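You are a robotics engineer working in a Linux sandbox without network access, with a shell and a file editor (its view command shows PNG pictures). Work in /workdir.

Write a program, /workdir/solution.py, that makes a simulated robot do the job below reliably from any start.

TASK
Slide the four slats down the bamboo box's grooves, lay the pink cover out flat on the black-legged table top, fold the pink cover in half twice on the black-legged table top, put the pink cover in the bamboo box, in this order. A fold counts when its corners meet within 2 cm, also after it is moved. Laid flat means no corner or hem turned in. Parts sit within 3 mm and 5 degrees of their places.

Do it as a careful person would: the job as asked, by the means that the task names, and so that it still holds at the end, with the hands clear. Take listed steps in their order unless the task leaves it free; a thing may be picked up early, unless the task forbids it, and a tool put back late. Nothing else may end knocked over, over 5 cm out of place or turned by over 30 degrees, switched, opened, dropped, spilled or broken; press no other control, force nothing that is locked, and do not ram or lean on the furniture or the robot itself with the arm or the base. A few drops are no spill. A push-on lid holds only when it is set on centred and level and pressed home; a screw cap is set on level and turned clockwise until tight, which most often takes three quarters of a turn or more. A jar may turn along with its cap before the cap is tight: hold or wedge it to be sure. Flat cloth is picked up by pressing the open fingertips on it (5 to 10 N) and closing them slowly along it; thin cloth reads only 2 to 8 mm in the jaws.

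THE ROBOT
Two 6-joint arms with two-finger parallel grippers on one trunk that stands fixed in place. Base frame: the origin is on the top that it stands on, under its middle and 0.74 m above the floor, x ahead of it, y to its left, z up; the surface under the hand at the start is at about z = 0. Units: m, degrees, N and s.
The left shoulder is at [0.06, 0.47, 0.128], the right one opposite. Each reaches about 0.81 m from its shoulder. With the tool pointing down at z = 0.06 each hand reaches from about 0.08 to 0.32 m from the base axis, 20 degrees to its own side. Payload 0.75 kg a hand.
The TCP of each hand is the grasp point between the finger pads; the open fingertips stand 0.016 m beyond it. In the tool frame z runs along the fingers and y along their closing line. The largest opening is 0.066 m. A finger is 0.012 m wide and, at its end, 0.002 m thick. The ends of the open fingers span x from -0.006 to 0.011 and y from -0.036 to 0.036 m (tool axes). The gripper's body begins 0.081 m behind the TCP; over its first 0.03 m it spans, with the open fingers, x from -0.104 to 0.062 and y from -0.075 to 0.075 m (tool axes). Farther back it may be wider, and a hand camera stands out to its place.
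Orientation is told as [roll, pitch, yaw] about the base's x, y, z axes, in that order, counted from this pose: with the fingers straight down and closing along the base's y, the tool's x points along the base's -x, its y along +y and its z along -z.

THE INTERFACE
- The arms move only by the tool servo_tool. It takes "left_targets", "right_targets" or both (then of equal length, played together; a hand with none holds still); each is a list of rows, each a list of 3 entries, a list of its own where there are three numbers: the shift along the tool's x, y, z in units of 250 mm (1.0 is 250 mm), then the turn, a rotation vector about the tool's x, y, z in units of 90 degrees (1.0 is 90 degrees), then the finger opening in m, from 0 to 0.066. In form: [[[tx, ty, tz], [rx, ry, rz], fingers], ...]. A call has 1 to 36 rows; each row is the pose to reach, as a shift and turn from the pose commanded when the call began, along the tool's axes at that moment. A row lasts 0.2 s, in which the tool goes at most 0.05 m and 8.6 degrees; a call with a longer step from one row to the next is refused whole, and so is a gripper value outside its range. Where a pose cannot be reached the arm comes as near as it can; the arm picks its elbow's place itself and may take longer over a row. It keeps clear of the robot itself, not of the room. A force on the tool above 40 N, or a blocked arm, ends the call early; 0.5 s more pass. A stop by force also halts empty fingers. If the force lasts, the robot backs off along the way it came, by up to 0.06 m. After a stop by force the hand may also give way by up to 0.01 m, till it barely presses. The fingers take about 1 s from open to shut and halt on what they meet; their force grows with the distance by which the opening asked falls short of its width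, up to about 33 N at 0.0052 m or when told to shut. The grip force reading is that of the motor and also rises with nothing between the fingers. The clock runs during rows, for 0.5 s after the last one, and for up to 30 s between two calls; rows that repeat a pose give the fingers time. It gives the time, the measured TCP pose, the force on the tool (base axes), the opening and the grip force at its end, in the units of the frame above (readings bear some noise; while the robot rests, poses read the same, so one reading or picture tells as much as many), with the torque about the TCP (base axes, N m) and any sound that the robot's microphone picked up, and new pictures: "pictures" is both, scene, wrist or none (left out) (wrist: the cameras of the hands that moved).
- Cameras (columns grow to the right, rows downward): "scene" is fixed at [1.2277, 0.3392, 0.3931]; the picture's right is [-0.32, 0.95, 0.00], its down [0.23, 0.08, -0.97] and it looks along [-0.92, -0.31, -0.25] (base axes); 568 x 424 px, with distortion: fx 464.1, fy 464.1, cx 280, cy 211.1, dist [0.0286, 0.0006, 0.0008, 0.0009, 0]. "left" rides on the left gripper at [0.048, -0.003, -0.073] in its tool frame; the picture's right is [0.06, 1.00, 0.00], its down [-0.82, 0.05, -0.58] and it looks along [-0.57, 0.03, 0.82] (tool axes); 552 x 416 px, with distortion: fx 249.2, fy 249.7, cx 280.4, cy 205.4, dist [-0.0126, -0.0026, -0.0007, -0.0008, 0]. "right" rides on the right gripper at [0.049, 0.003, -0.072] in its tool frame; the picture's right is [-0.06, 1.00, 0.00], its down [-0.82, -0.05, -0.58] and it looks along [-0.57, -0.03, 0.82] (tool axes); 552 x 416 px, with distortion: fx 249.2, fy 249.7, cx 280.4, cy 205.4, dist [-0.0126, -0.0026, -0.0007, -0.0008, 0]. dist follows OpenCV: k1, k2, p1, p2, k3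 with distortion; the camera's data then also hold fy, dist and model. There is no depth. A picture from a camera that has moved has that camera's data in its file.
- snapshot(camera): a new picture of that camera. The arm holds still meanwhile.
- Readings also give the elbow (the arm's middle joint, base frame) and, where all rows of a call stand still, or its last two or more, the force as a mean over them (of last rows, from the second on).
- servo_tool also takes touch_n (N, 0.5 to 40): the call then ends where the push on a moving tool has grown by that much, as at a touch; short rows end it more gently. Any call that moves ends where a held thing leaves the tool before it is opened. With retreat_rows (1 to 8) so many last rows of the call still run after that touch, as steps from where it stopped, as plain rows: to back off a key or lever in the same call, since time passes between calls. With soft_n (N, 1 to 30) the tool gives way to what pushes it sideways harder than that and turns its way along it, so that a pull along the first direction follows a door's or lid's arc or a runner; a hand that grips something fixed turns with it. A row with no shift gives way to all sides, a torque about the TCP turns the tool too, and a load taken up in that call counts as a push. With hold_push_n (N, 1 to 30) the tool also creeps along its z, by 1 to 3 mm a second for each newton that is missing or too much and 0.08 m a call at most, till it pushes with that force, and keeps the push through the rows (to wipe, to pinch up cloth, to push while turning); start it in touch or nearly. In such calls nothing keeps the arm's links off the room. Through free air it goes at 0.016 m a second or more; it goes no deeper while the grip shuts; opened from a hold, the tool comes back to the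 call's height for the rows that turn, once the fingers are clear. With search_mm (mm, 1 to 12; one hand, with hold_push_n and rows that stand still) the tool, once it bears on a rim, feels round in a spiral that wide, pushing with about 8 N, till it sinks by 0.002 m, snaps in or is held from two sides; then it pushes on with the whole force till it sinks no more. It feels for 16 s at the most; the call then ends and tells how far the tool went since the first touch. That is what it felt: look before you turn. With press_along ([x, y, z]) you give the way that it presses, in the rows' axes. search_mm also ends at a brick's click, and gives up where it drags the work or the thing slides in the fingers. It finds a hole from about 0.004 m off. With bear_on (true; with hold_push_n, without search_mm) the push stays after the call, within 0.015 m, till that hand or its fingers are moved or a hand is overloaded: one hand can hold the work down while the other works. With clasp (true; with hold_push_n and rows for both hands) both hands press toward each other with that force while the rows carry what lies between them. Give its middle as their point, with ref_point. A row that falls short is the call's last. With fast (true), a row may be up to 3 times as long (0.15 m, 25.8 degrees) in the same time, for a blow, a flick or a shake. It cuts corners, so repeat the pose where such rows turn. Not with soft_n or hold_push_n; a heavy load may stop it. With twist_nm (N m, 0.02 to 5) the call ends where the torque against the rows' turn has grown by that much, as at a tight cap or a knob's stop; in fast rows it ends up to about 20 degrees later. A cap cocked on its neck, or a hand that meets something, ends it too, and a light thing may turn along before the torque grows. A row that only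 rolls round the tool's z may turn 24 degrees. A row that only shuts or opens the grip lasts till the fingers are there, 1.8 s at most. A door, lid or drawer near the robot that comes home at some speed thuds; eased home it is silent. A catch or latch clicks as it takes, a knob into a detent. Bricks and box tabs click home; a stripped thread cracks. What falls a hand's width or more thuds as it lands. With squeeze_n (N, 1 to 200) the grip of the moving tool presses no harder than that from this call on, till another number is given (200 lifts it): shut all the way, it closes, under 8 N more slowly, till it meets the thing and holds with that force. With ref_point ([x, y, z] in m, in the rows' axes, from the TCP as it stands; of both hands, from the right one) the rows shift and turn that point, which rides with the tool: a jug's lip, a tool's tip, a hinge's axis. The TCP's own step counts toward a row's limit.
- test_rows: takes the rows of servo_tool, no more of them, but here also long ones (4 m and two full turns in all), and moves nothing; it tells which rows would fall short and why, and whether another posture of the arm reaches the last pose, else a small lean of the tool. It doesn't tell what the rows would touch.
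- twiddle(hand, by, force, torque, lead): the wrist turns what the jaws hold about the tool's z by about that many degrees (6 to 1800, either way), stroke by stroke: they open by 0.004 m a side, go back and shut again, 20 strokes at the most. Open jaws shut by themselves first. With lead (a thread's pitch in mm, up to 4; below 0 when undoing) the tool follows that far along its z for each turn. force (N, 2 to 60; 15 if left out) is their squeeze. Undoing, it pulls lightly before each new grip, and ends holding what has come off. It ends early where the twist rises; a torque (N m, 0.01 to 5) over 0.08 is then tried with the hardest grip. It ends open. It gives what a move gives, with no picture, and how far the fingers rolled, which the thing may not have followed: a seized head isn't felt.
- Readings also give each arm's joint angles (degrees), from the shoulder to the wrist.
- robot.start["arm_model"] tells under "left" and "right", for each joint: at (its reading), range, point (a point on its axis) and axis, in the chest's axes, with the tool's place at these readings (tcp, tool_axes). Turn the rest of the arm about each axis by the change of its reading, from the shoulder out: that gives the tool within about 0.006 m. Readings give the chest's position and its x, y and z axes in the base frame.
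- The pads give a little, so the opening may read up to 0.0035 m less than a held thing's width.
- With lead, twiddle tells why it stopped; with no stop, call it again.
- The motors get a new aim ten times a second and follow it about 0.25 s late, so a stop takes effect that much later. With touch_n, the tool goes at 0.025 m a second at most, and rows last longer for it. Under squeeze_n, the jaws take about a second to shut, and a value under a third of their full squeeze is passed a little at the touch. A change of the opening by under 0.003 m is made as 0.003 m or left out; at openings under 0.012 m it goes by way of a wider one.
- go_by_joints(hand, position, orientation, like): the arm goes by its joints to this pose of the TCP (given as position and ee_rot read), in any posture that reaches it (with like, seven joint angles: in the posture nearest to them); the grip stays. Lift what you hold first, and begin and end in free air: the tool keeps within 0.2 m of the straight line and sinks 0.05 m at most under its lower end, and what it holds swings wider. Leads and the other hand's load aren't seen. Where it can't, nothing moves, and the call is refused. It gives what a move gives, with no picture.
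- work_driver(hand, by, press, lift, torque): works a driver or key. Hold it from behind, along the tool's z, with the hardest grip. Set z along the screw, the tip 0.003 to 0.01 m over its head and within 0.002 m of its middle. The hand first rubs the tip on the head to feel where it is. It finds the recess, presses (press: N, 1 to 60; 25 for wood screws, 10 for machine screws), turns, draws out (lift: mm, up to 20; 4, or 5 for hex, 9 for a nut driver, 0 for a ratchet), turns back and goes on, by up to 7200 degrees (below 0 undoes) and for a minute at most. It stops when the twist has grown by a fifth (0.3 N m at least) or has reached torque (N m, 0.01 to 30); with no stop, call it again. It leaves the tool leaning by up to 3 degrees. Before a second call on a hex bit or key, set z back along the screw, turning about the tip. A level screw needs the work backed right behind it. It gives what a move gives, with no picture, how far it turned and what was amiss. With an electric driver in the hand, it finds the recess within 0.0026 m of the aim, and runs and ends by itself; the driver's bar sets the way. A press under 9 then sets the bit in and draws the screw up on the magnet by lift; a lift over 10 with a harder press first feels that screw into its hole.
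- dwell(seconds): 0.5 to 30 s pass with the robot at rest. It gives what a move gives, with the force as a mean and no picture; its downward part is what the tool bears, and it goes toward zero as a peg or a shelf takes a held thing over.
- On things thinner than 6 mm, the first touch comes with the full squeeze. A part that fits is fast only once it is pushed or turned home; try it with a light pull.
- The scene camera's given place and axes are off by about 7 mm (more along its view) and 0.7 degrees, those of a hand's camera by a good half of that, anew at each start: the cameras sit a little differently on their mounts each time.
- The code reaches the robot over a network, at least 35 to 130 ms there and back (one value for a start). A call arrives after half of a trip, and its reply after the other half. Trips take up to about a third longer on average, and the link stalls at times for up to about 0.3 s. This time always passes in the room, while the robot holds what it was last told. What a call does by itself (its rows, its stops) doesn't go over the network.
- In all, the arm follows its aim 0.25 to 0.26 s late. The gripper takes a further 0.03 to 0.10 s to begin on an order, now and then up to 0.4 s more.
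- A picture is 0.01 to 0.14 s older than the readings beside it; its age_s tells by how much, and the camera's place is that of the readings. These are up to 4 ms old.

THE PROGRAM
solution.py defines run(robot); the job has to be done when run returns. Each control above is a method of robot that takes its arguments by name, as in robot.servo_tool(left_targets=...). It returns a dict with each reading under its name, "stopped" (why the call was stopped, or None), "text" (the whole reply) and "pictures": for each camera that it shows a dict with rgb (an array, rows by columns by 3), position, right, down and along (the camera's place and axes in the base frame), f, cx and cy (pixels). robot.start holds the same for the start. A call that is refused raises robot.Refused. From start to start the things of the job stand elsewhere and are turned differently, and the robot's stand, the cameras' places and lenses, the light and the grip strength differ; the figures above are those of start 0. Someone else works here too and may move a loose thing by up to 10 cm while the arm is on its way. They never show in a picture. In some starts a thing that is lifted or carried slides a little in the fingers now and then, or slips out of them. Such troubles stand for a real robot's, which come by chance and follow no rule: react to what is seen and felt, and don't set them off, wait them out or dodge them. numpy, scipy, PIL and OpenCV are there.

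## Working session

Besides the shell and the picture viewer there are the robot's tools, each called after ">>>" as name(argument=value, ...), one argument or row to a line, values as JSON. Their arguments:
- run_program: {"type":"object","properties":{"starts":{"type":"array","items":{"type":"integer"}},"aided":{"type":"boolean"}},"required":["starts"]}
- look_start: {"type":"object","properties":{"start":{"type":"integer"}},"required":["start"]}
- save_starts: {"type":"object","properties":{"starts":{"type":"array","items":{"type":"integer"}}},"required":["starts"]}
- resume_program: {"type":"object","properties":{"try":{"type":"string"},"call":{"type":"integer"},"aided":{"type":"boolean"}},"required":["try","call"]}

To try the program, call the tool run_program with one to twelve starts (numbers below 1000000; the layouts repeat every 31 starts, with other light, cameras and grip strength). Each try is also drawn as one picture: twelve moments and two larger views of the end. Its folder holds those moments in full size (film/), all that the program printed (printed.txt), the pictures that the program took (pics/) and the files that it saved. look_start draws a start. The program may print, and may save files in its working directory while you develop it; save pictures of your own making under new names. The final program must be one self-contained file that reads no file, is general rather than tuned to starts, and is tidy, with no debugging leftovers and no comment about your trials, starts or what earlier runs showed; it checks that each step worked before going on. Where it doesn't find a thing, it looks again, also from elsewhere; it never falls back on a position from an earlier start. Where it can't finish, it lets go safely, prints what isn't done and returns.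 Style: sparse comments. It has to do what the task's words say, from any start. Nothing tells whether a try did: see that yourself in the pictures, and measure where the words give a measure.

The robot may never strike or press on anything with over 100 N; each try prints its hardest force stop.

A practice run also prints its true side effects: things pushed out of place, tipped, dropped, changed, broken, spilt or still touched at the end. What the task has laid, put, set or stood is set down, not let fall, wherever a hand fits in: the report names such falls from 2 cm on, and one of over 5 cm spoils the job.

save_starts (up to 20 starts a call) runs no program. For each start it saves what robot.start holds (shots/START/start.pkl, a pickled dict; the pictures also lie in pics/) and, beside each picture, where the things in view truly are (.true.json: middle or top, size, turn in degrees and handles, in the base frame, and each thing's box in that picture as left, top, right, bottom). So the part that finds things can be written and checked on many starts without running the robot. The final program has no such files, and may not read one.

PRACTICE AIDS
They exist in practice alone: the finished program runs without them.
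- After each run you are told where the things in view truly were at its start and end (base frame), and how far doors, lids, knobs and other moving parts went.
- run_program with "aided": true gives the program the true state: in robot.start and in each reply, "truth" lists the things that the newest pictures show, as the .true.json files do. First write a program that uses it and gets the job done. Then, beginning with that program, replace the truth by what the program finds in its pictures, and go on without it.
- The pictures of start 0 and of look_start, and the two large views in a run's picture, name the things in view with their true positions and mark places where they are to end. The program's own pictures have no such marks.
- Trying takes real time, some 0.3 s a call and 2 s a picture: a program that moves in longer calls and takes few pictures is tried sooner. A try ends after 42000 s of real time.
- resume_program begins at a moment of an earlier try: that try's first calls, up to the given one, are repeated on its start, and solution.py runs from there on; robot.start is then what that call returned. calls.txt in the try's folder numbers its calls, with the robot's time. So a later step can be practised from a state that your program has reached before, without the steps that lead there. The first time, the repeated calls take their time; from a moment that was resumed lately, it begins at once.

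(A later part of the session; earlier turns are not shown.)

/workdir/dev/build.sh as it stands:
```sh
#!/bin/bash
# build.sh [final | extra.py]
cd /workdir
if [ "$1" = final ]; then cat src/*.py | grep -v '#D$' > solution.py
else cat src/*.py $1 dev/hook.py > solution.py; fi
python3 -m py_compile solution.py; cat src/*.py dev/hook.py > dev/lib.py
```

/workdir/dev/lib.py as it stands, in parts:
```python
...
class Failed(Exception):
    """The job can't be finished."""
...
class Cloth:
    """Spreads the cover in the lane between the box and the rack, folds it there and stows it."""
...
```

View /workdir/runs/064_start106/film.png

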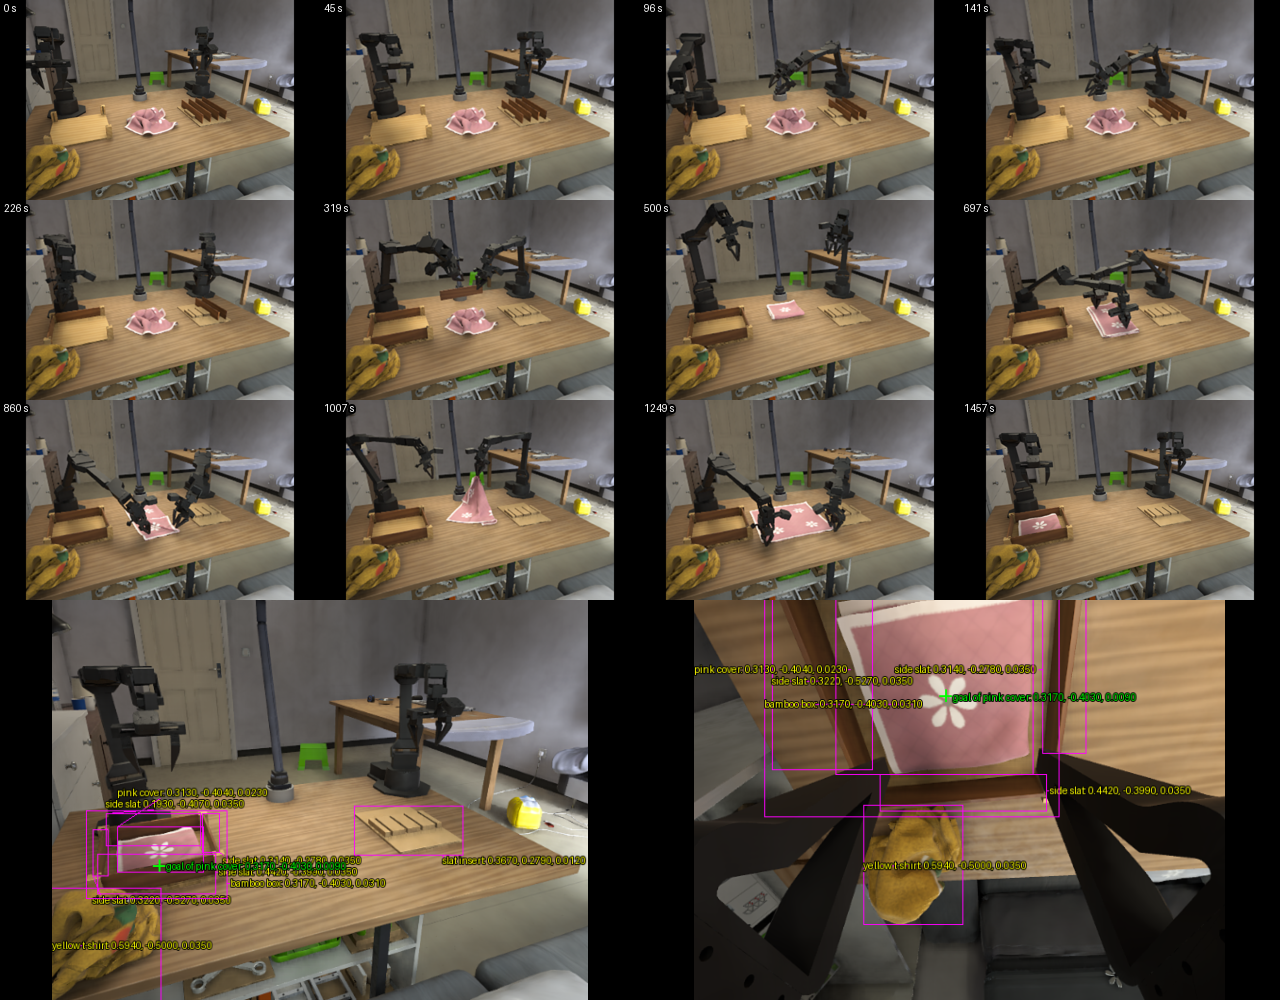

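View /workdir/runs/064_start107/film.png

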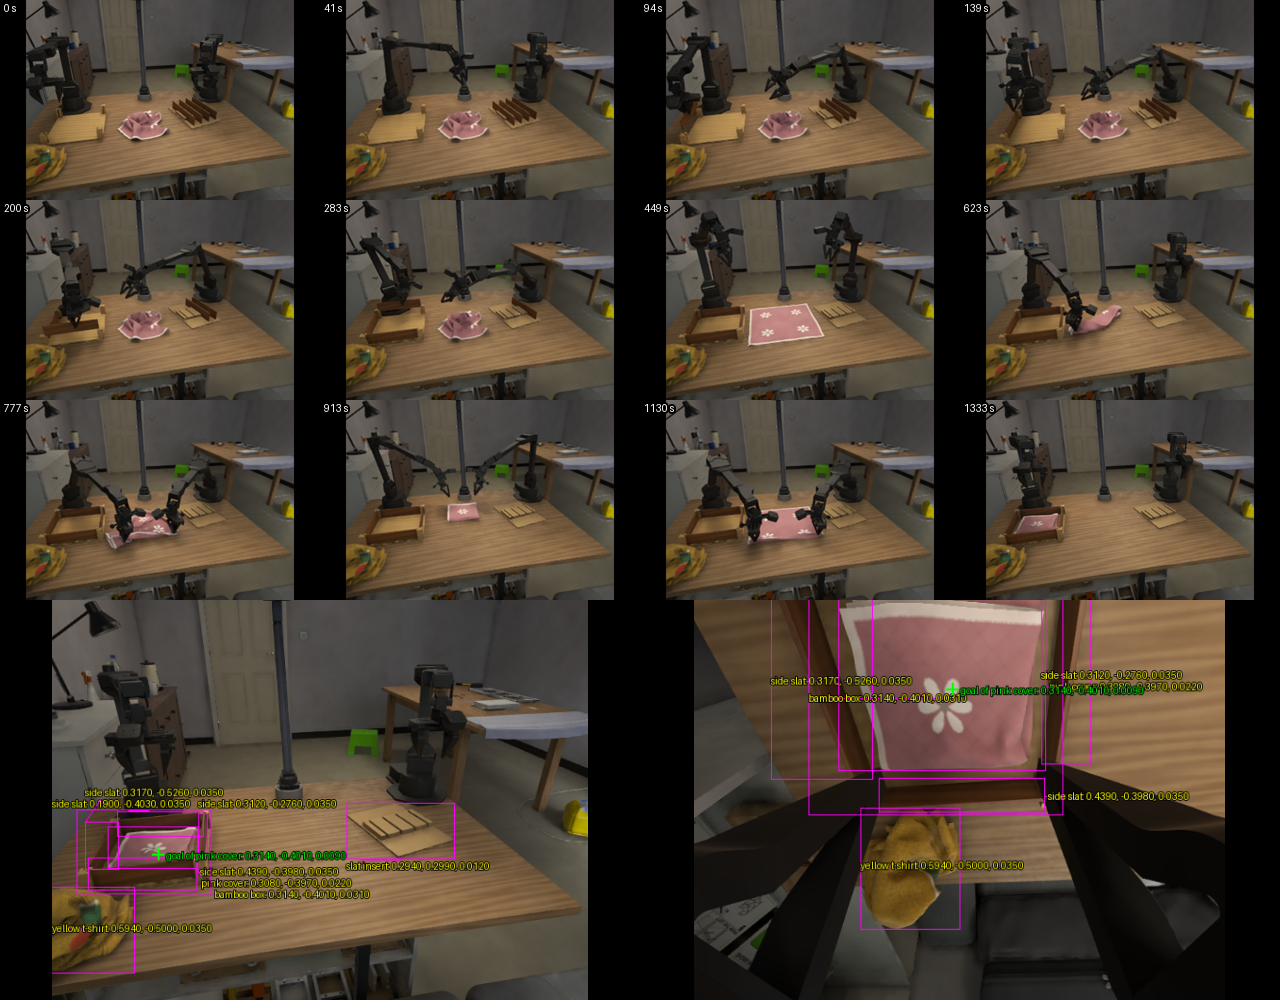

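>>> run_program(
  starts=[112,113,114,115,116,117,118,119,120],
  aided=false,
)

```text
start 112: the program ran to its end; ended at 584 s after 307 calls; force stops 0; side effects: none; picture: runs/066_start112/film.png
truly, at the start (base frame, m): side slat middle [0.295, 0.35, 0.034], turned -8.0 degrees; side slat middle [0.288, 0.301, 0.034], turned -8.0 degrees; side slat middle [0.281, 0.251, 0.034], turned -8.0 degrees; side slat middle [0.274, 0.202, 0.034], turned -8.0 degrees; pink cover middle [0.355, -0.059, 0.021], its own corners [[0.281, 0.054, 0.04], [0.318, -0.106, 0.003], [0.369, -0.193, 0.003], [0.449, 0.079, 0.01]], 32% lying open; bamboo box top [0.305, -0.4, 0.009], turned 0.0 degrees; bamboo box middle [0.305, -0.4, 0.031], turned -90.0 degrees; slat insert middle [0.285, 0.276, 0.012], turned -98.0 degrees; yellow t-shirt middle [0.594, -0.5, 0.035], its own corners (two of the hem, then the upper outer ends) [[0.513, -0.495, 0.002], [0.589, -0.477, 0.001], [0.61, -0.598, 0.001], [0.533, -0.427, 0.003]], the middle of its top edge [0.686, -0.552, 0.002], 17% lying open
truly, at the end (base frame, m): side slat middle [0.319, -0.278, 0.035], turned -179.0 degrees; side slat middle [0.447, -0.399, 0.035], turned -89.0 degrees; side slat middle [0.197, -0.405, 0.035], turned -89.0 degrees; side slat middle [0.325, -0.527, 0.035], turned -179.0 degrees; pink cover middle [0.321, -0.401, 0.022], its own corners [[0.24, -0.493, 0.012], [0.245, -0.497, 0.033], [0.231, -0.495, 0.023], [0.234, -0.495, 0.018]], 25% lying open; black-legged table top top [0.29, -0.05, 0.0], turned -90.0 degrees; bamboo box top [0.322, -0.402, 0.009], turned 1.0 degrees; bamboo box middle [0.322, -0.402, 0.031], turned -89.0 degrees; slat insert middle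 [0.284, 0.291, 0.012], turned -98.0 degrees; yellow t-shirt middle [0.594, -0.5, 0.035], its own corners (two of the hem, then the upper outer ends) [[0.513, -0.495, 0.002], [0.589, -0.477, 0.001], [0.61, -0.598, 0.001], [0.533, -0.427, 0.003]], the middle of its top edge [0.686, -0.552, 0.002], 17% lying open

start 113: the program ran to its end; ended at 583 s after 322 calls; force stops 0; side effects: none; picture: runs/066_start113/film.png
truly, at the start (base frame, m): side slat middle [0.305, 0.356, 0.034], turned 5.0 degrees; side slat middle [0.31, 0.307, 0.034], turned 5.0 degrees; side slat middle [0.314, 0.257, 0.034], turned 5.0 degrees; side slat middle [0.319, 0.207, 0.034], turned 5.0 degrees; pink cover middle [0.355, -0.059, 0.021], its own corners [[0.281, 0.054, 0.04], [0.318, -0.106, 0.003], [0.369, -0.193, 0.003], [0.449, 0.079, 0.01]], 32% lying open; bamboo box top [0.305, -0.4, 0.009], turned 0.0 degrees; slat insert middle [0.312, 0.282, 0.012], turned -85.0 degrees; bamboo box middle [0.305, -0.4, 0.031], turned -90.0 degrees; yellow t-shirt middle [0.594, -0.5, 0.035], its own corners (two of the hem, then the upper outer ends) [[0.513, -0.495, 0.002], [0.589, -0.477, 0.001], [0.61, -0.598, 0.001], [0.533, -0.427, 0.003]], the middle of its top edge [0.686, -0.552, 0.002], 17% lying open
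truly, at the end (base frame, m): side slat middle [0.321, -0.273, 0.035], turned -180.0 degrees; side slat middle [0.197, -0.398, 0.035], turned -90.0 degrees; side slat middle [0.447, -0.397, 0.035], turned -90.0 degrees; side slat middle [0.323, -0.522, 0.035], turned -180.0 degrees; pink cover middle [0.317, -0.393, 0.022], its own corners [[0.22, -0.483, 0.016], [0.235, -0.48, 0.033], [0.221, -0.474, 0.025], [0.229, -0.473, 0.019]], 26% lying open; black-legged table top top [0.29, -0.05, 0.0], turned -90.0 degrees; bamboo box top [0.322, -0.397, 0.009], turned 0.0 degrees; bamboo box middle [0.322, -0.397, 0.031], turned -90.0 degrees; slat insert middle [0.312, 0.283, 0.012], turned -84.0 degrees; yellow t-shirt middle [0.594, -0.5, 0.035], its own corners (two of the hem, then the upper outer ends) [[0.513, -0.495, 0.002], [0.589, -0.477, 0.001], [0.61, -0.598, 0.001], [0.533, -0.427, 0.003]], the middle of its top edge [0.686, -0.552, 0.002], 17% lying open

start 114: the program ran to its end; ended at 1115 s after 532 calls; force stops 0; side effects: none; picture: runs/066_start114/film.png
truly, at the start (base frame, m): side slat middle [0.279, 0.357, 0.034], turned 9.0 degrees; side slat middle [0.286, 0.308, 0.034], turned 9.0 degrees; side slat middle [0.294, 0.259, 0.034], turned 9.0 degrees; side slat middle [0.302, 0.209, 0.034], turned 9.0 degrees; pink cover middle [0.355, -0.059, 0.021], its own corners [[0.281, 0.054, 0.04], [0.318, -0.106, 0.003], [0.369, -0.193, 0.003], [0.449, 0.079, 0.01]], 32% lying open; bamboo box top [0.305, -0.4, 0.009], turned 0.0 degrees; slat insert middle [0.29, 0.283, 0.012], turned -81.0 degrees; bamboo box middle [0.305, -0.4, 0.031], turned -90.0 degrees; yellow t-shirt middle [0.594, -0.5, 0.035], its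 own corners (two of the hem, then the upper outer ends) [[0.513, -0.495, 0.002], [0.589, -0.477, 0.001], [0.61, -0.598, 0.001], [0.533, -0.427, 0.003]], the middle of its top edge [0.686, -0.552, 0.002], 17% lying open
truly, at the end (base frame, m): side slat middle [0.317, -0.271, 0.035], turned -179.0 degrees; side slat middle [0.194, -0.397, 0.035], turned -89.0 degrees; side slat middle [0.443, -0.394, 0.035], turned -89.0 degrees; side slat middle [0.32, -0.521, 0.035], turned -180.0 degrees; pink cover middle [0.316, -0.394, 0.022], its own corners [[0.229, -0.483, 0.015], [0.229, -0.482, 0.034], [0.223, -0.479, 0.025], [0.223, -0.474, 0.019]], 26% lying open; black-legged table top top [0.29, -0.05, 0.0], turned -90.0 degrees; bamboo box top [0.318, -0.396, 0.009], turned 1.0 degrees; bamboo box middle [0.318, -0.396, 0.031], turned -89.0 degrees; slat insert middle [0.29, 0.296, 0.012], turned -81.0 degrees; yellow t-shirt middle [0.594, -0.5, 0.035], its own corners (two of the hem, then the upper outer ends) [[0.513, -0.495, 0.002], [0.589, -0.477, 0.001], [0.61, -0.598, 0.001], [0.533, -0.427, 0.003]], the middle of its top edge [0.686, -0.552, 0.002], 17% lying open

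start 115: the program ran to its end; ended at 696 s after 375 calls; force stops 0; side effects: none; picture: runs/066_start115/film.png
truly, at the start (base frame, m): side slat middle [0.307, 0.339, 0.034], turned 8.0 degrees; side slat middle [0.314, 0.29, 0.034], turned 8.0 degrees; side slat middle [0.321, 0.24, 0.034], turned 8.0 degrees; side slat middle [0.329, 0.191, 0.034], turned 8.0 degrees; pink cover middle [0.355, -0.059, 0.021], its own corners [[0.281, 0.054, 0.04], [0.318, -0.106, 0.003], [0.369, -0.193, 0.003], [0.449, 0.079, 0.01]], 32% lying open; bamboo box top [0.305, -0.4, 0.009], turned 0.0 degrees; bamboo box middle [0.305, -0.4, 0.031], turned -90.0 degrees; yellow t-shirt middle [0.594, -0.5, 0.035], its own corners (two of the hem, then the upper outer ends) [[0.513, -0.495, 0.002], [0.589, -0.477, 0.001], [0.61, -0.598, 0.001], [0.533, -0.427, 0.003]], the middle of its top edge [0.686, -0.552, 0.002], 17% lying open; slat insert middle [0.318, 0.265, 0.012], turned -82.0 degrees
truly, at the end (base frame, m): side slat middle [0.291, -0.207, 0.006], turned 179.0 degrees; side slat middle [0.44, -0.398, 0.035], turned -89.0 degrees; side slat middle [0.191, -0.403, 0.035], turned -89.0 degrees; side slat middle [0.318, -0.526, 0.035], turned -179.0 degrees; pink cover middle [0.355, -0.059, 0.02], its own corners [[0.281, 0.054, 0.04], [0.318, -0.106, 0.003], [0.373, -0.199, 0.002], [0.449, 0.079, 0.01]], 32% lying open; bamboo box top [0.315, -0.401, 0.009], turned 1.0 degrees; bamboo box middle [0.315, -0.401, 0.031], turned -89.0 degrees; slat insert middle [0.318, 0.265, 0.012], turned -82.0 degrees; yellow t-shirt middle [0.594, -0.5, 0.035], its own corners (two of the hem, then the upper outer ends) [[0.513, -0.495, 0.002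], [0.589, -0.477, 0.001], [0.61, -0.598, 0.001], [0.533, -0.427, 0.003]], the middle of its top edge [0.686, -0.552, 0.002], 17% lying open
Not done: 1 of the slats are not in the box; the cover is not folded and in the box (a slat would not go down its grooves).

start 116: the program ran to its end; ended at 744 s after 372 calls; force stops 0; side effects: none; picture: runs/066_start116/film.png
truly, at the start (base frame, m): side slat middle [0.312, 0.347, 0.034], turned 9.0 degrees; side slat middle [0.32, 0.297, 0.034], turned 9.0 degrees; side slat middle [0.328, 0.248, 0.034], turned 9.0 degrees; side slat middle [0.337, 0.199, 0.034], turned 9.0 degrees; pink cover middle [0.355, -0.059, 0.021], its own corners [[0.281, 0.054, 0.04], [0.318, -0.106, 0.003], [0.369, -0.193, 0.003], [0.449, 0.079, 0.01]], 32% lying open; bamboo box top [0.305, -0.4, 0.009], turned 0.0 degrees; slat insert middle [0.324, 0.273, 0.012], turned -81.0 degrees; bamboo box middle [0.305, -0.4, 0.031], turned -90.0 degrees; yellow t-shirt middle [0.594, -0.5, 0.035], its own corners (two of the hem, then the upper outer ends) [[0.513, -0.495, 0.002], [0.589, -0.477, 0.001], [0.61, -0.598, 0.001], [0.533, -0.427, 0.003]], the middle of its top edge [0.686, -0.552, 0.002], 17% lying open
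truly, at the end (base frame, m): side slat middle [0.321, -0.279, 0.035], turned -179.0 degrees; side slat middle [0.447, -0.403, 0.035], turned -90.0 degrees; side slat middle [0.197, -0.405, 0.035], turned -90.0 degrees; side slat middle [0.324, -0.529, 0.035], turned -180.0 degrees; pink cover middle [0.322, -0.407, 0.022], its own corners [[0.233, -0.488, 0.012], [0.236, -0.497, 0.033], [0.224, -0.493, 0.023], [0.226, -0.489, 0.018]], 26% lying open; black-legged table top top [0.29, -0.05, 0.0], turned -90.0 degrees; bamboo box top [0.322, -0.404, 0.009], turned 0.0 degrees; bamboo box middle [0.322, -0.404, 0.031], turned -90.0 degrees; slat insert middle [0.324, 0.292, 0.012], turned -81.0 degrees; yellow t-shirt middle [0.594, -0.5, 0.035], its own corners (two of the hem, then the upper outer ends) [[0.513, -0.495, 0.002], [0.589, -0.477, 0.001], [0.61, -0.598, 0.001], [0.533, -0.427, 0.003]], the middle of its top edge [0.686, -0.552, 0.002], 17% lying open

start 117: the program ran to its end; ended at 4832 s after 2308 calls; force stops 0; side effects: cb floor was pushed out of place; picture: runs/066_start117/film.png
truly, at the start (base frame, m): side slat middle [0.321, 0.336, 0.034], turned 6.0 degrees; side slat middle [0.325, 0.286, 0.034], turned 6.0 degrees; side slat middle [0.33, 0.237, 0.034], turned 6.0 degrees; side slat middle [0.335, 0.187, 0.034], turned 6.0 degrees; pink cover middle [0.355, -0.059, 0.021], its own corners [[0.281, 0.054, 0.04], [0.318, -0.106, 0.003], [0.369, -0.193, 0.003], [0.449, 0.079, 0.01]], 32% lying open; bamboo box top [0.305, -0.4, 0.009], turned 0.0 degrees; slat insert middle [0.328, 0.262, 0.012], turned -84.0 degrees; bamboo box middle [0.305, -0.4, 0.031], turned -90.0 degrees; yellow t-shirt middle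 [0.594, -0.5, 0.035], its own corners (two of the hem, then the upper outer ends) [[0.513, -0.495, 0.002], [0.589, -0.477, 0.001], [0.61, -0.598, 0.001], [0.533, -0.427, 0.003]], the middle of its top edge [0.686, -0.552, 0.002], 17% lying open
truly, at the end (base frame, m): side slat middle [0.207, -0.23, 0.035], turned -147.0 degrees; side slat middle [0.379, -0.268, 0.035], turned -57.0 degrees; side slat middle [0.168, -0.403, 0.035], turned -57.0 degrees; side slat middle [0.341, -0.441, 0.035], turned -147.0 degrees; pink cover middle [0.328, -0.039, 0.009], its own corners [[0.186, -0.224, 0.009], [0.139, 0.142, 0.003], [0.516, 0.14, 0.005], [0.503, -0.235, 0.003]], 92% lying open; black-legged table top top [0.29, -0.05, 0.0], turned -90.0 degrees; bamboo box top [0.274, -0.336, 0.009], turned 33.0 degrees; bamboo box middle [0.274, -0.336, 0.031], turned -57.0 degrees; slat insert middle [0.329, 0.285, 0.012], turned -85.0 degrees; yellow t-shirt middle [0.594, -0.5, 0.035], its own corners (two of the hem, then the upper outer ends) [[0.513, -0.495, 0.002], [0.589, -0.477, 0.001], [0.61, -0.598, 0.001], [0.533, -0.427, 0.003]], the middle of its top edge [0.686, -0.552, 0.002], 17% lying open
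Not done: the cover is not folded and in the box (the cover would not fold).

start 118: the program ran to its end; ended at 642 s after 344 calls; force stops 0; side effects: none; picture: runs/066_start118/film.png
truly, at the start (base frame, m): side slat middle [0.335, 0.343, 0.034], turned 15.0 degrees; side slat middle [0.348, 0.295, 0.034], turned 15.0 degrees; side slat middle [0.361, 0.246, 0.034], turned 15.0 degrees; side slat middle [0.374, 0.198, 0.034], turned 15.0 degrees; pink cover middle [0.355, -0.059, 0.021], its own corners [[0.281, 0.054, 0.04], [0.318, -0.106, 0.003], [0.369, -0.193, 0.003], [0.449, 0.079, 0.01]], 32% lying open; bamboo box top [0.305, -0.4, 0.009], turned 0.0 degrees; slat insert middle [0.355, 0.27, 0.012], turned -75.0 degrees; bamboo box middle [0.305, -0.4, 0.031], turned -90.0 degrees; yellow t-shirt middle [0.594, -0.5, 0.035], its own corners (two of the hem, then the upper outer ends) [[0.513, -0.495, 0.002], [0.589, -0.477, 0.001], [0.61, -0.598, 0.001], [0.533, -0.427, 0.003]], the middle of its top edge [0.686, -0.552, 0.002], 17% lying open
truly, at the end (base frame, m): side slat middle [0.315, -0.277, 0.035], turned -178.0 degrees; side slat middle [0.193, -0.404, 0.035], turned -88.0 degrees; side slat middle [0.443, -0.397, 0.035], turned -88.0 degrees; side slat middle [0.322, -0.526, 0.035], turned -179.0 degrees; pink cover middle [0.318, -0.407, 0.022], its own corners [[0.218, -0.49, 0.019], [0.219, -0.492, 0.026], [0.228, -0.494, 0.033], [0.232, -0.486, 0.012]], 25% lying open; black-legged table top top [0.29, -0.05, 0.0], turned -90.0 degrees; bamboo box top [0.318, -0.401, 0.009], turned 2.0 degrees; bamboo box middle [0.318, -0.401, 0.031], turned -88.0 degrees; slat insert middle [0.353, 0.305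, 0.012], turned -76.0 degrees; yellow t-shirt middle [0.594, -0.5, 0.035], its own corners (two of the hem, then the upper outer ends) [[0.513, -0.495, 0.002], [0.589, -0.477, 0.001], [0.61, -0.598, 0.001], [0.533, -0.427, 0.003]], the middle of its top edge [0.686, -0.552, 0.002], 17% lying open

start 119: the program ran to its end; ended at 617 s after 320 calls; force stops 0; side effects: none; picture: runs/066_start119/film.png
truly, at the start (base frame, m): side slat middle [0.308, 0.355, 0.034], turned 11.0 degrees; side slat middle [0.317, 0.306, 0.034], turned 11.0 degrees; side slat middle [0.327, 0.257, 0.034], turned 11.0 degrees; side slat middle [0.337, 0.208, 0.034], turned 11.0 degrees; pink cover middle [0.355, -0.059, 0.021], its own corners [[0.281, 0.054, 0.04], [0.318, -0.106, 0.003], [0.369, -0.193, 0.003], [0.449, 0.079, 0.01]], 32% lying open; black-legged table top top [0.29, -0.05, 0.0], turned -90.0 degrees; bamboo box top [0.305, -0.4, 0.009], turned 0.0 degrees; slat insert middle [0.322, 0.282, 0.012], turned -79.0 degrees; bamboo box middle [0.305, -0.4, 0.031], turned -90.0 degrees; yellow t-shirt middle [0.594, -0.5, 0.035], its own corners (two of the hem, then the upper outer ends) [[0.513, -0.495, 0.002], [0.589, -0.477, 0.001], [0.61, -0.598, 0.001], [0.533, -0.427, 0.003]], the middle of its top edge [0.686, -0.552, 0.002], 17% lying open
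truly, at the end (base frame, m): side slat middle [0.323, -0.276, 0.035], turned 180.0 degrees; side slat middle [0.197, -0.401, 0.035], turned -90.0 degrees; side slat middle [0.447, -0.401, 0.035], turned -90.0 degrees; side slat middle [0.322, -0.526, 0.035], turned 180.0 degrees; pink cover middle [0.321, -0.403, 0.022], its own corners [[0.233, -0.489, 0.012], [0.236, -0.49, 0.034], [0.222, -0.487, 0.019], [0.223, -0.483, 0.015]], 26% lying open; black-legged table top top [0.29, -0.05, 0.0], turned -90.0 degrees; bamboo box top [0.322, -0.401, 0.009], turned 0.0 degrees; bamboo box middle [0.322, -0.401, 0.031], turned -90.0 degrees; slat insert middle [0.322, 0.296, 0.012], turned -79.0 degrees; yellow t-shirt middle [0.594, -0.5, 0.035], its own corners (two of the hem, then the upper outer ends) [[0.513, -0.495, 0.002], [0.589, -0.477, 0.001], [0.61, -0.598, 0.001], [0.533, -0.427, 0.003]], the middle of its top edge [0.686, -0.552, 0.002], 17% lying open

start 120: the program ran to its end; ended at 564 s after 316 calls; force stops 0; side effects: none; picture: runs/066_start120/film.png
truly, at the start (base frame, m): side slat middle [0.3, 0.353, 0.034], turned -7.0 degrees; side slat middle [0.294, 0.304, 0.034], turned -7.0 degrees; side slat middle [0.288, 0.254, 0.034], turned -7.0 degrees; side slat middle [0.282, 0.205, 0.034], turned -7.0 degrees; pink cover middle [0.355, -0.059, 0.021], its own corners [[0.281, 0.054, 0.04], [0.318, -0.106, 0.003], [0.369, -0.193, 0.003], [0.449, 0.079, 0.01]], 32% lying open; bamboo box top [0.305, -0.4, 0.009], turned 0.0 degrees; slat insert middle [0.291, 0.279, 0.012], turned -97.0 degrees; bamboo box middle [0.305, -0.4, 0.031], turned -90.0 degrees; yellow t-shirt middle [0.594, -0.5, 0.035], its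 own corners (two of the hem, then the upper outer ends) [[0.513, -0.495, 0.002], [0.589, -0.477, 0.001], [0.61, -0.598, 0.001], [0.533, -0.427, 0.003]], the middle of its top edge [0.686, -0.552, 0.002], 17% lying open
truly, at the end (base frame, m): side slat middle [0.318, -0.274, 0.035], turned -179.0 degrees; side slat middle [0.446, -0.396, 0.035], turned -89.0 degrees; side slat middle [0.196, -0.402, 0.035], turned -89.0 degrees; side slat middle [0.324, -0.523, 0.035], turned -179.0 degrees; pink cover middle [0.323, -0.401, 0.022], its own corners [[0.233, -0.48, 0.012], [0.235, -0.488, 0.032], [0.223, -0.486, 0.022], [0.226, -0.48, 0.018]], 26% lying open; black-legged table top top [0.29, -0.05, 0.0], turned -90.0 degrees; bamboo box top [0.321, -0.399, 0.009], turned 1.0 degrees; bamboo box middle [0.321, -0.399, 0.031], turned -89.0 degrees; slat insert middle [0.292, 0.292, 0.012], turned -97.0 degrees; yellow t-shirt middle [0.594, -0.5, 0.035], its own corners (two of the hem, then the upper outer ends) [[0.513, -0.495, 0.002], [0.589, -0.477, 0.001], [0.61, -0.598, 0.001], [0.533, -0.427, 0.003]], the middle of its top edge [0.686, -0.552, 0.002], 17% lying open
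```

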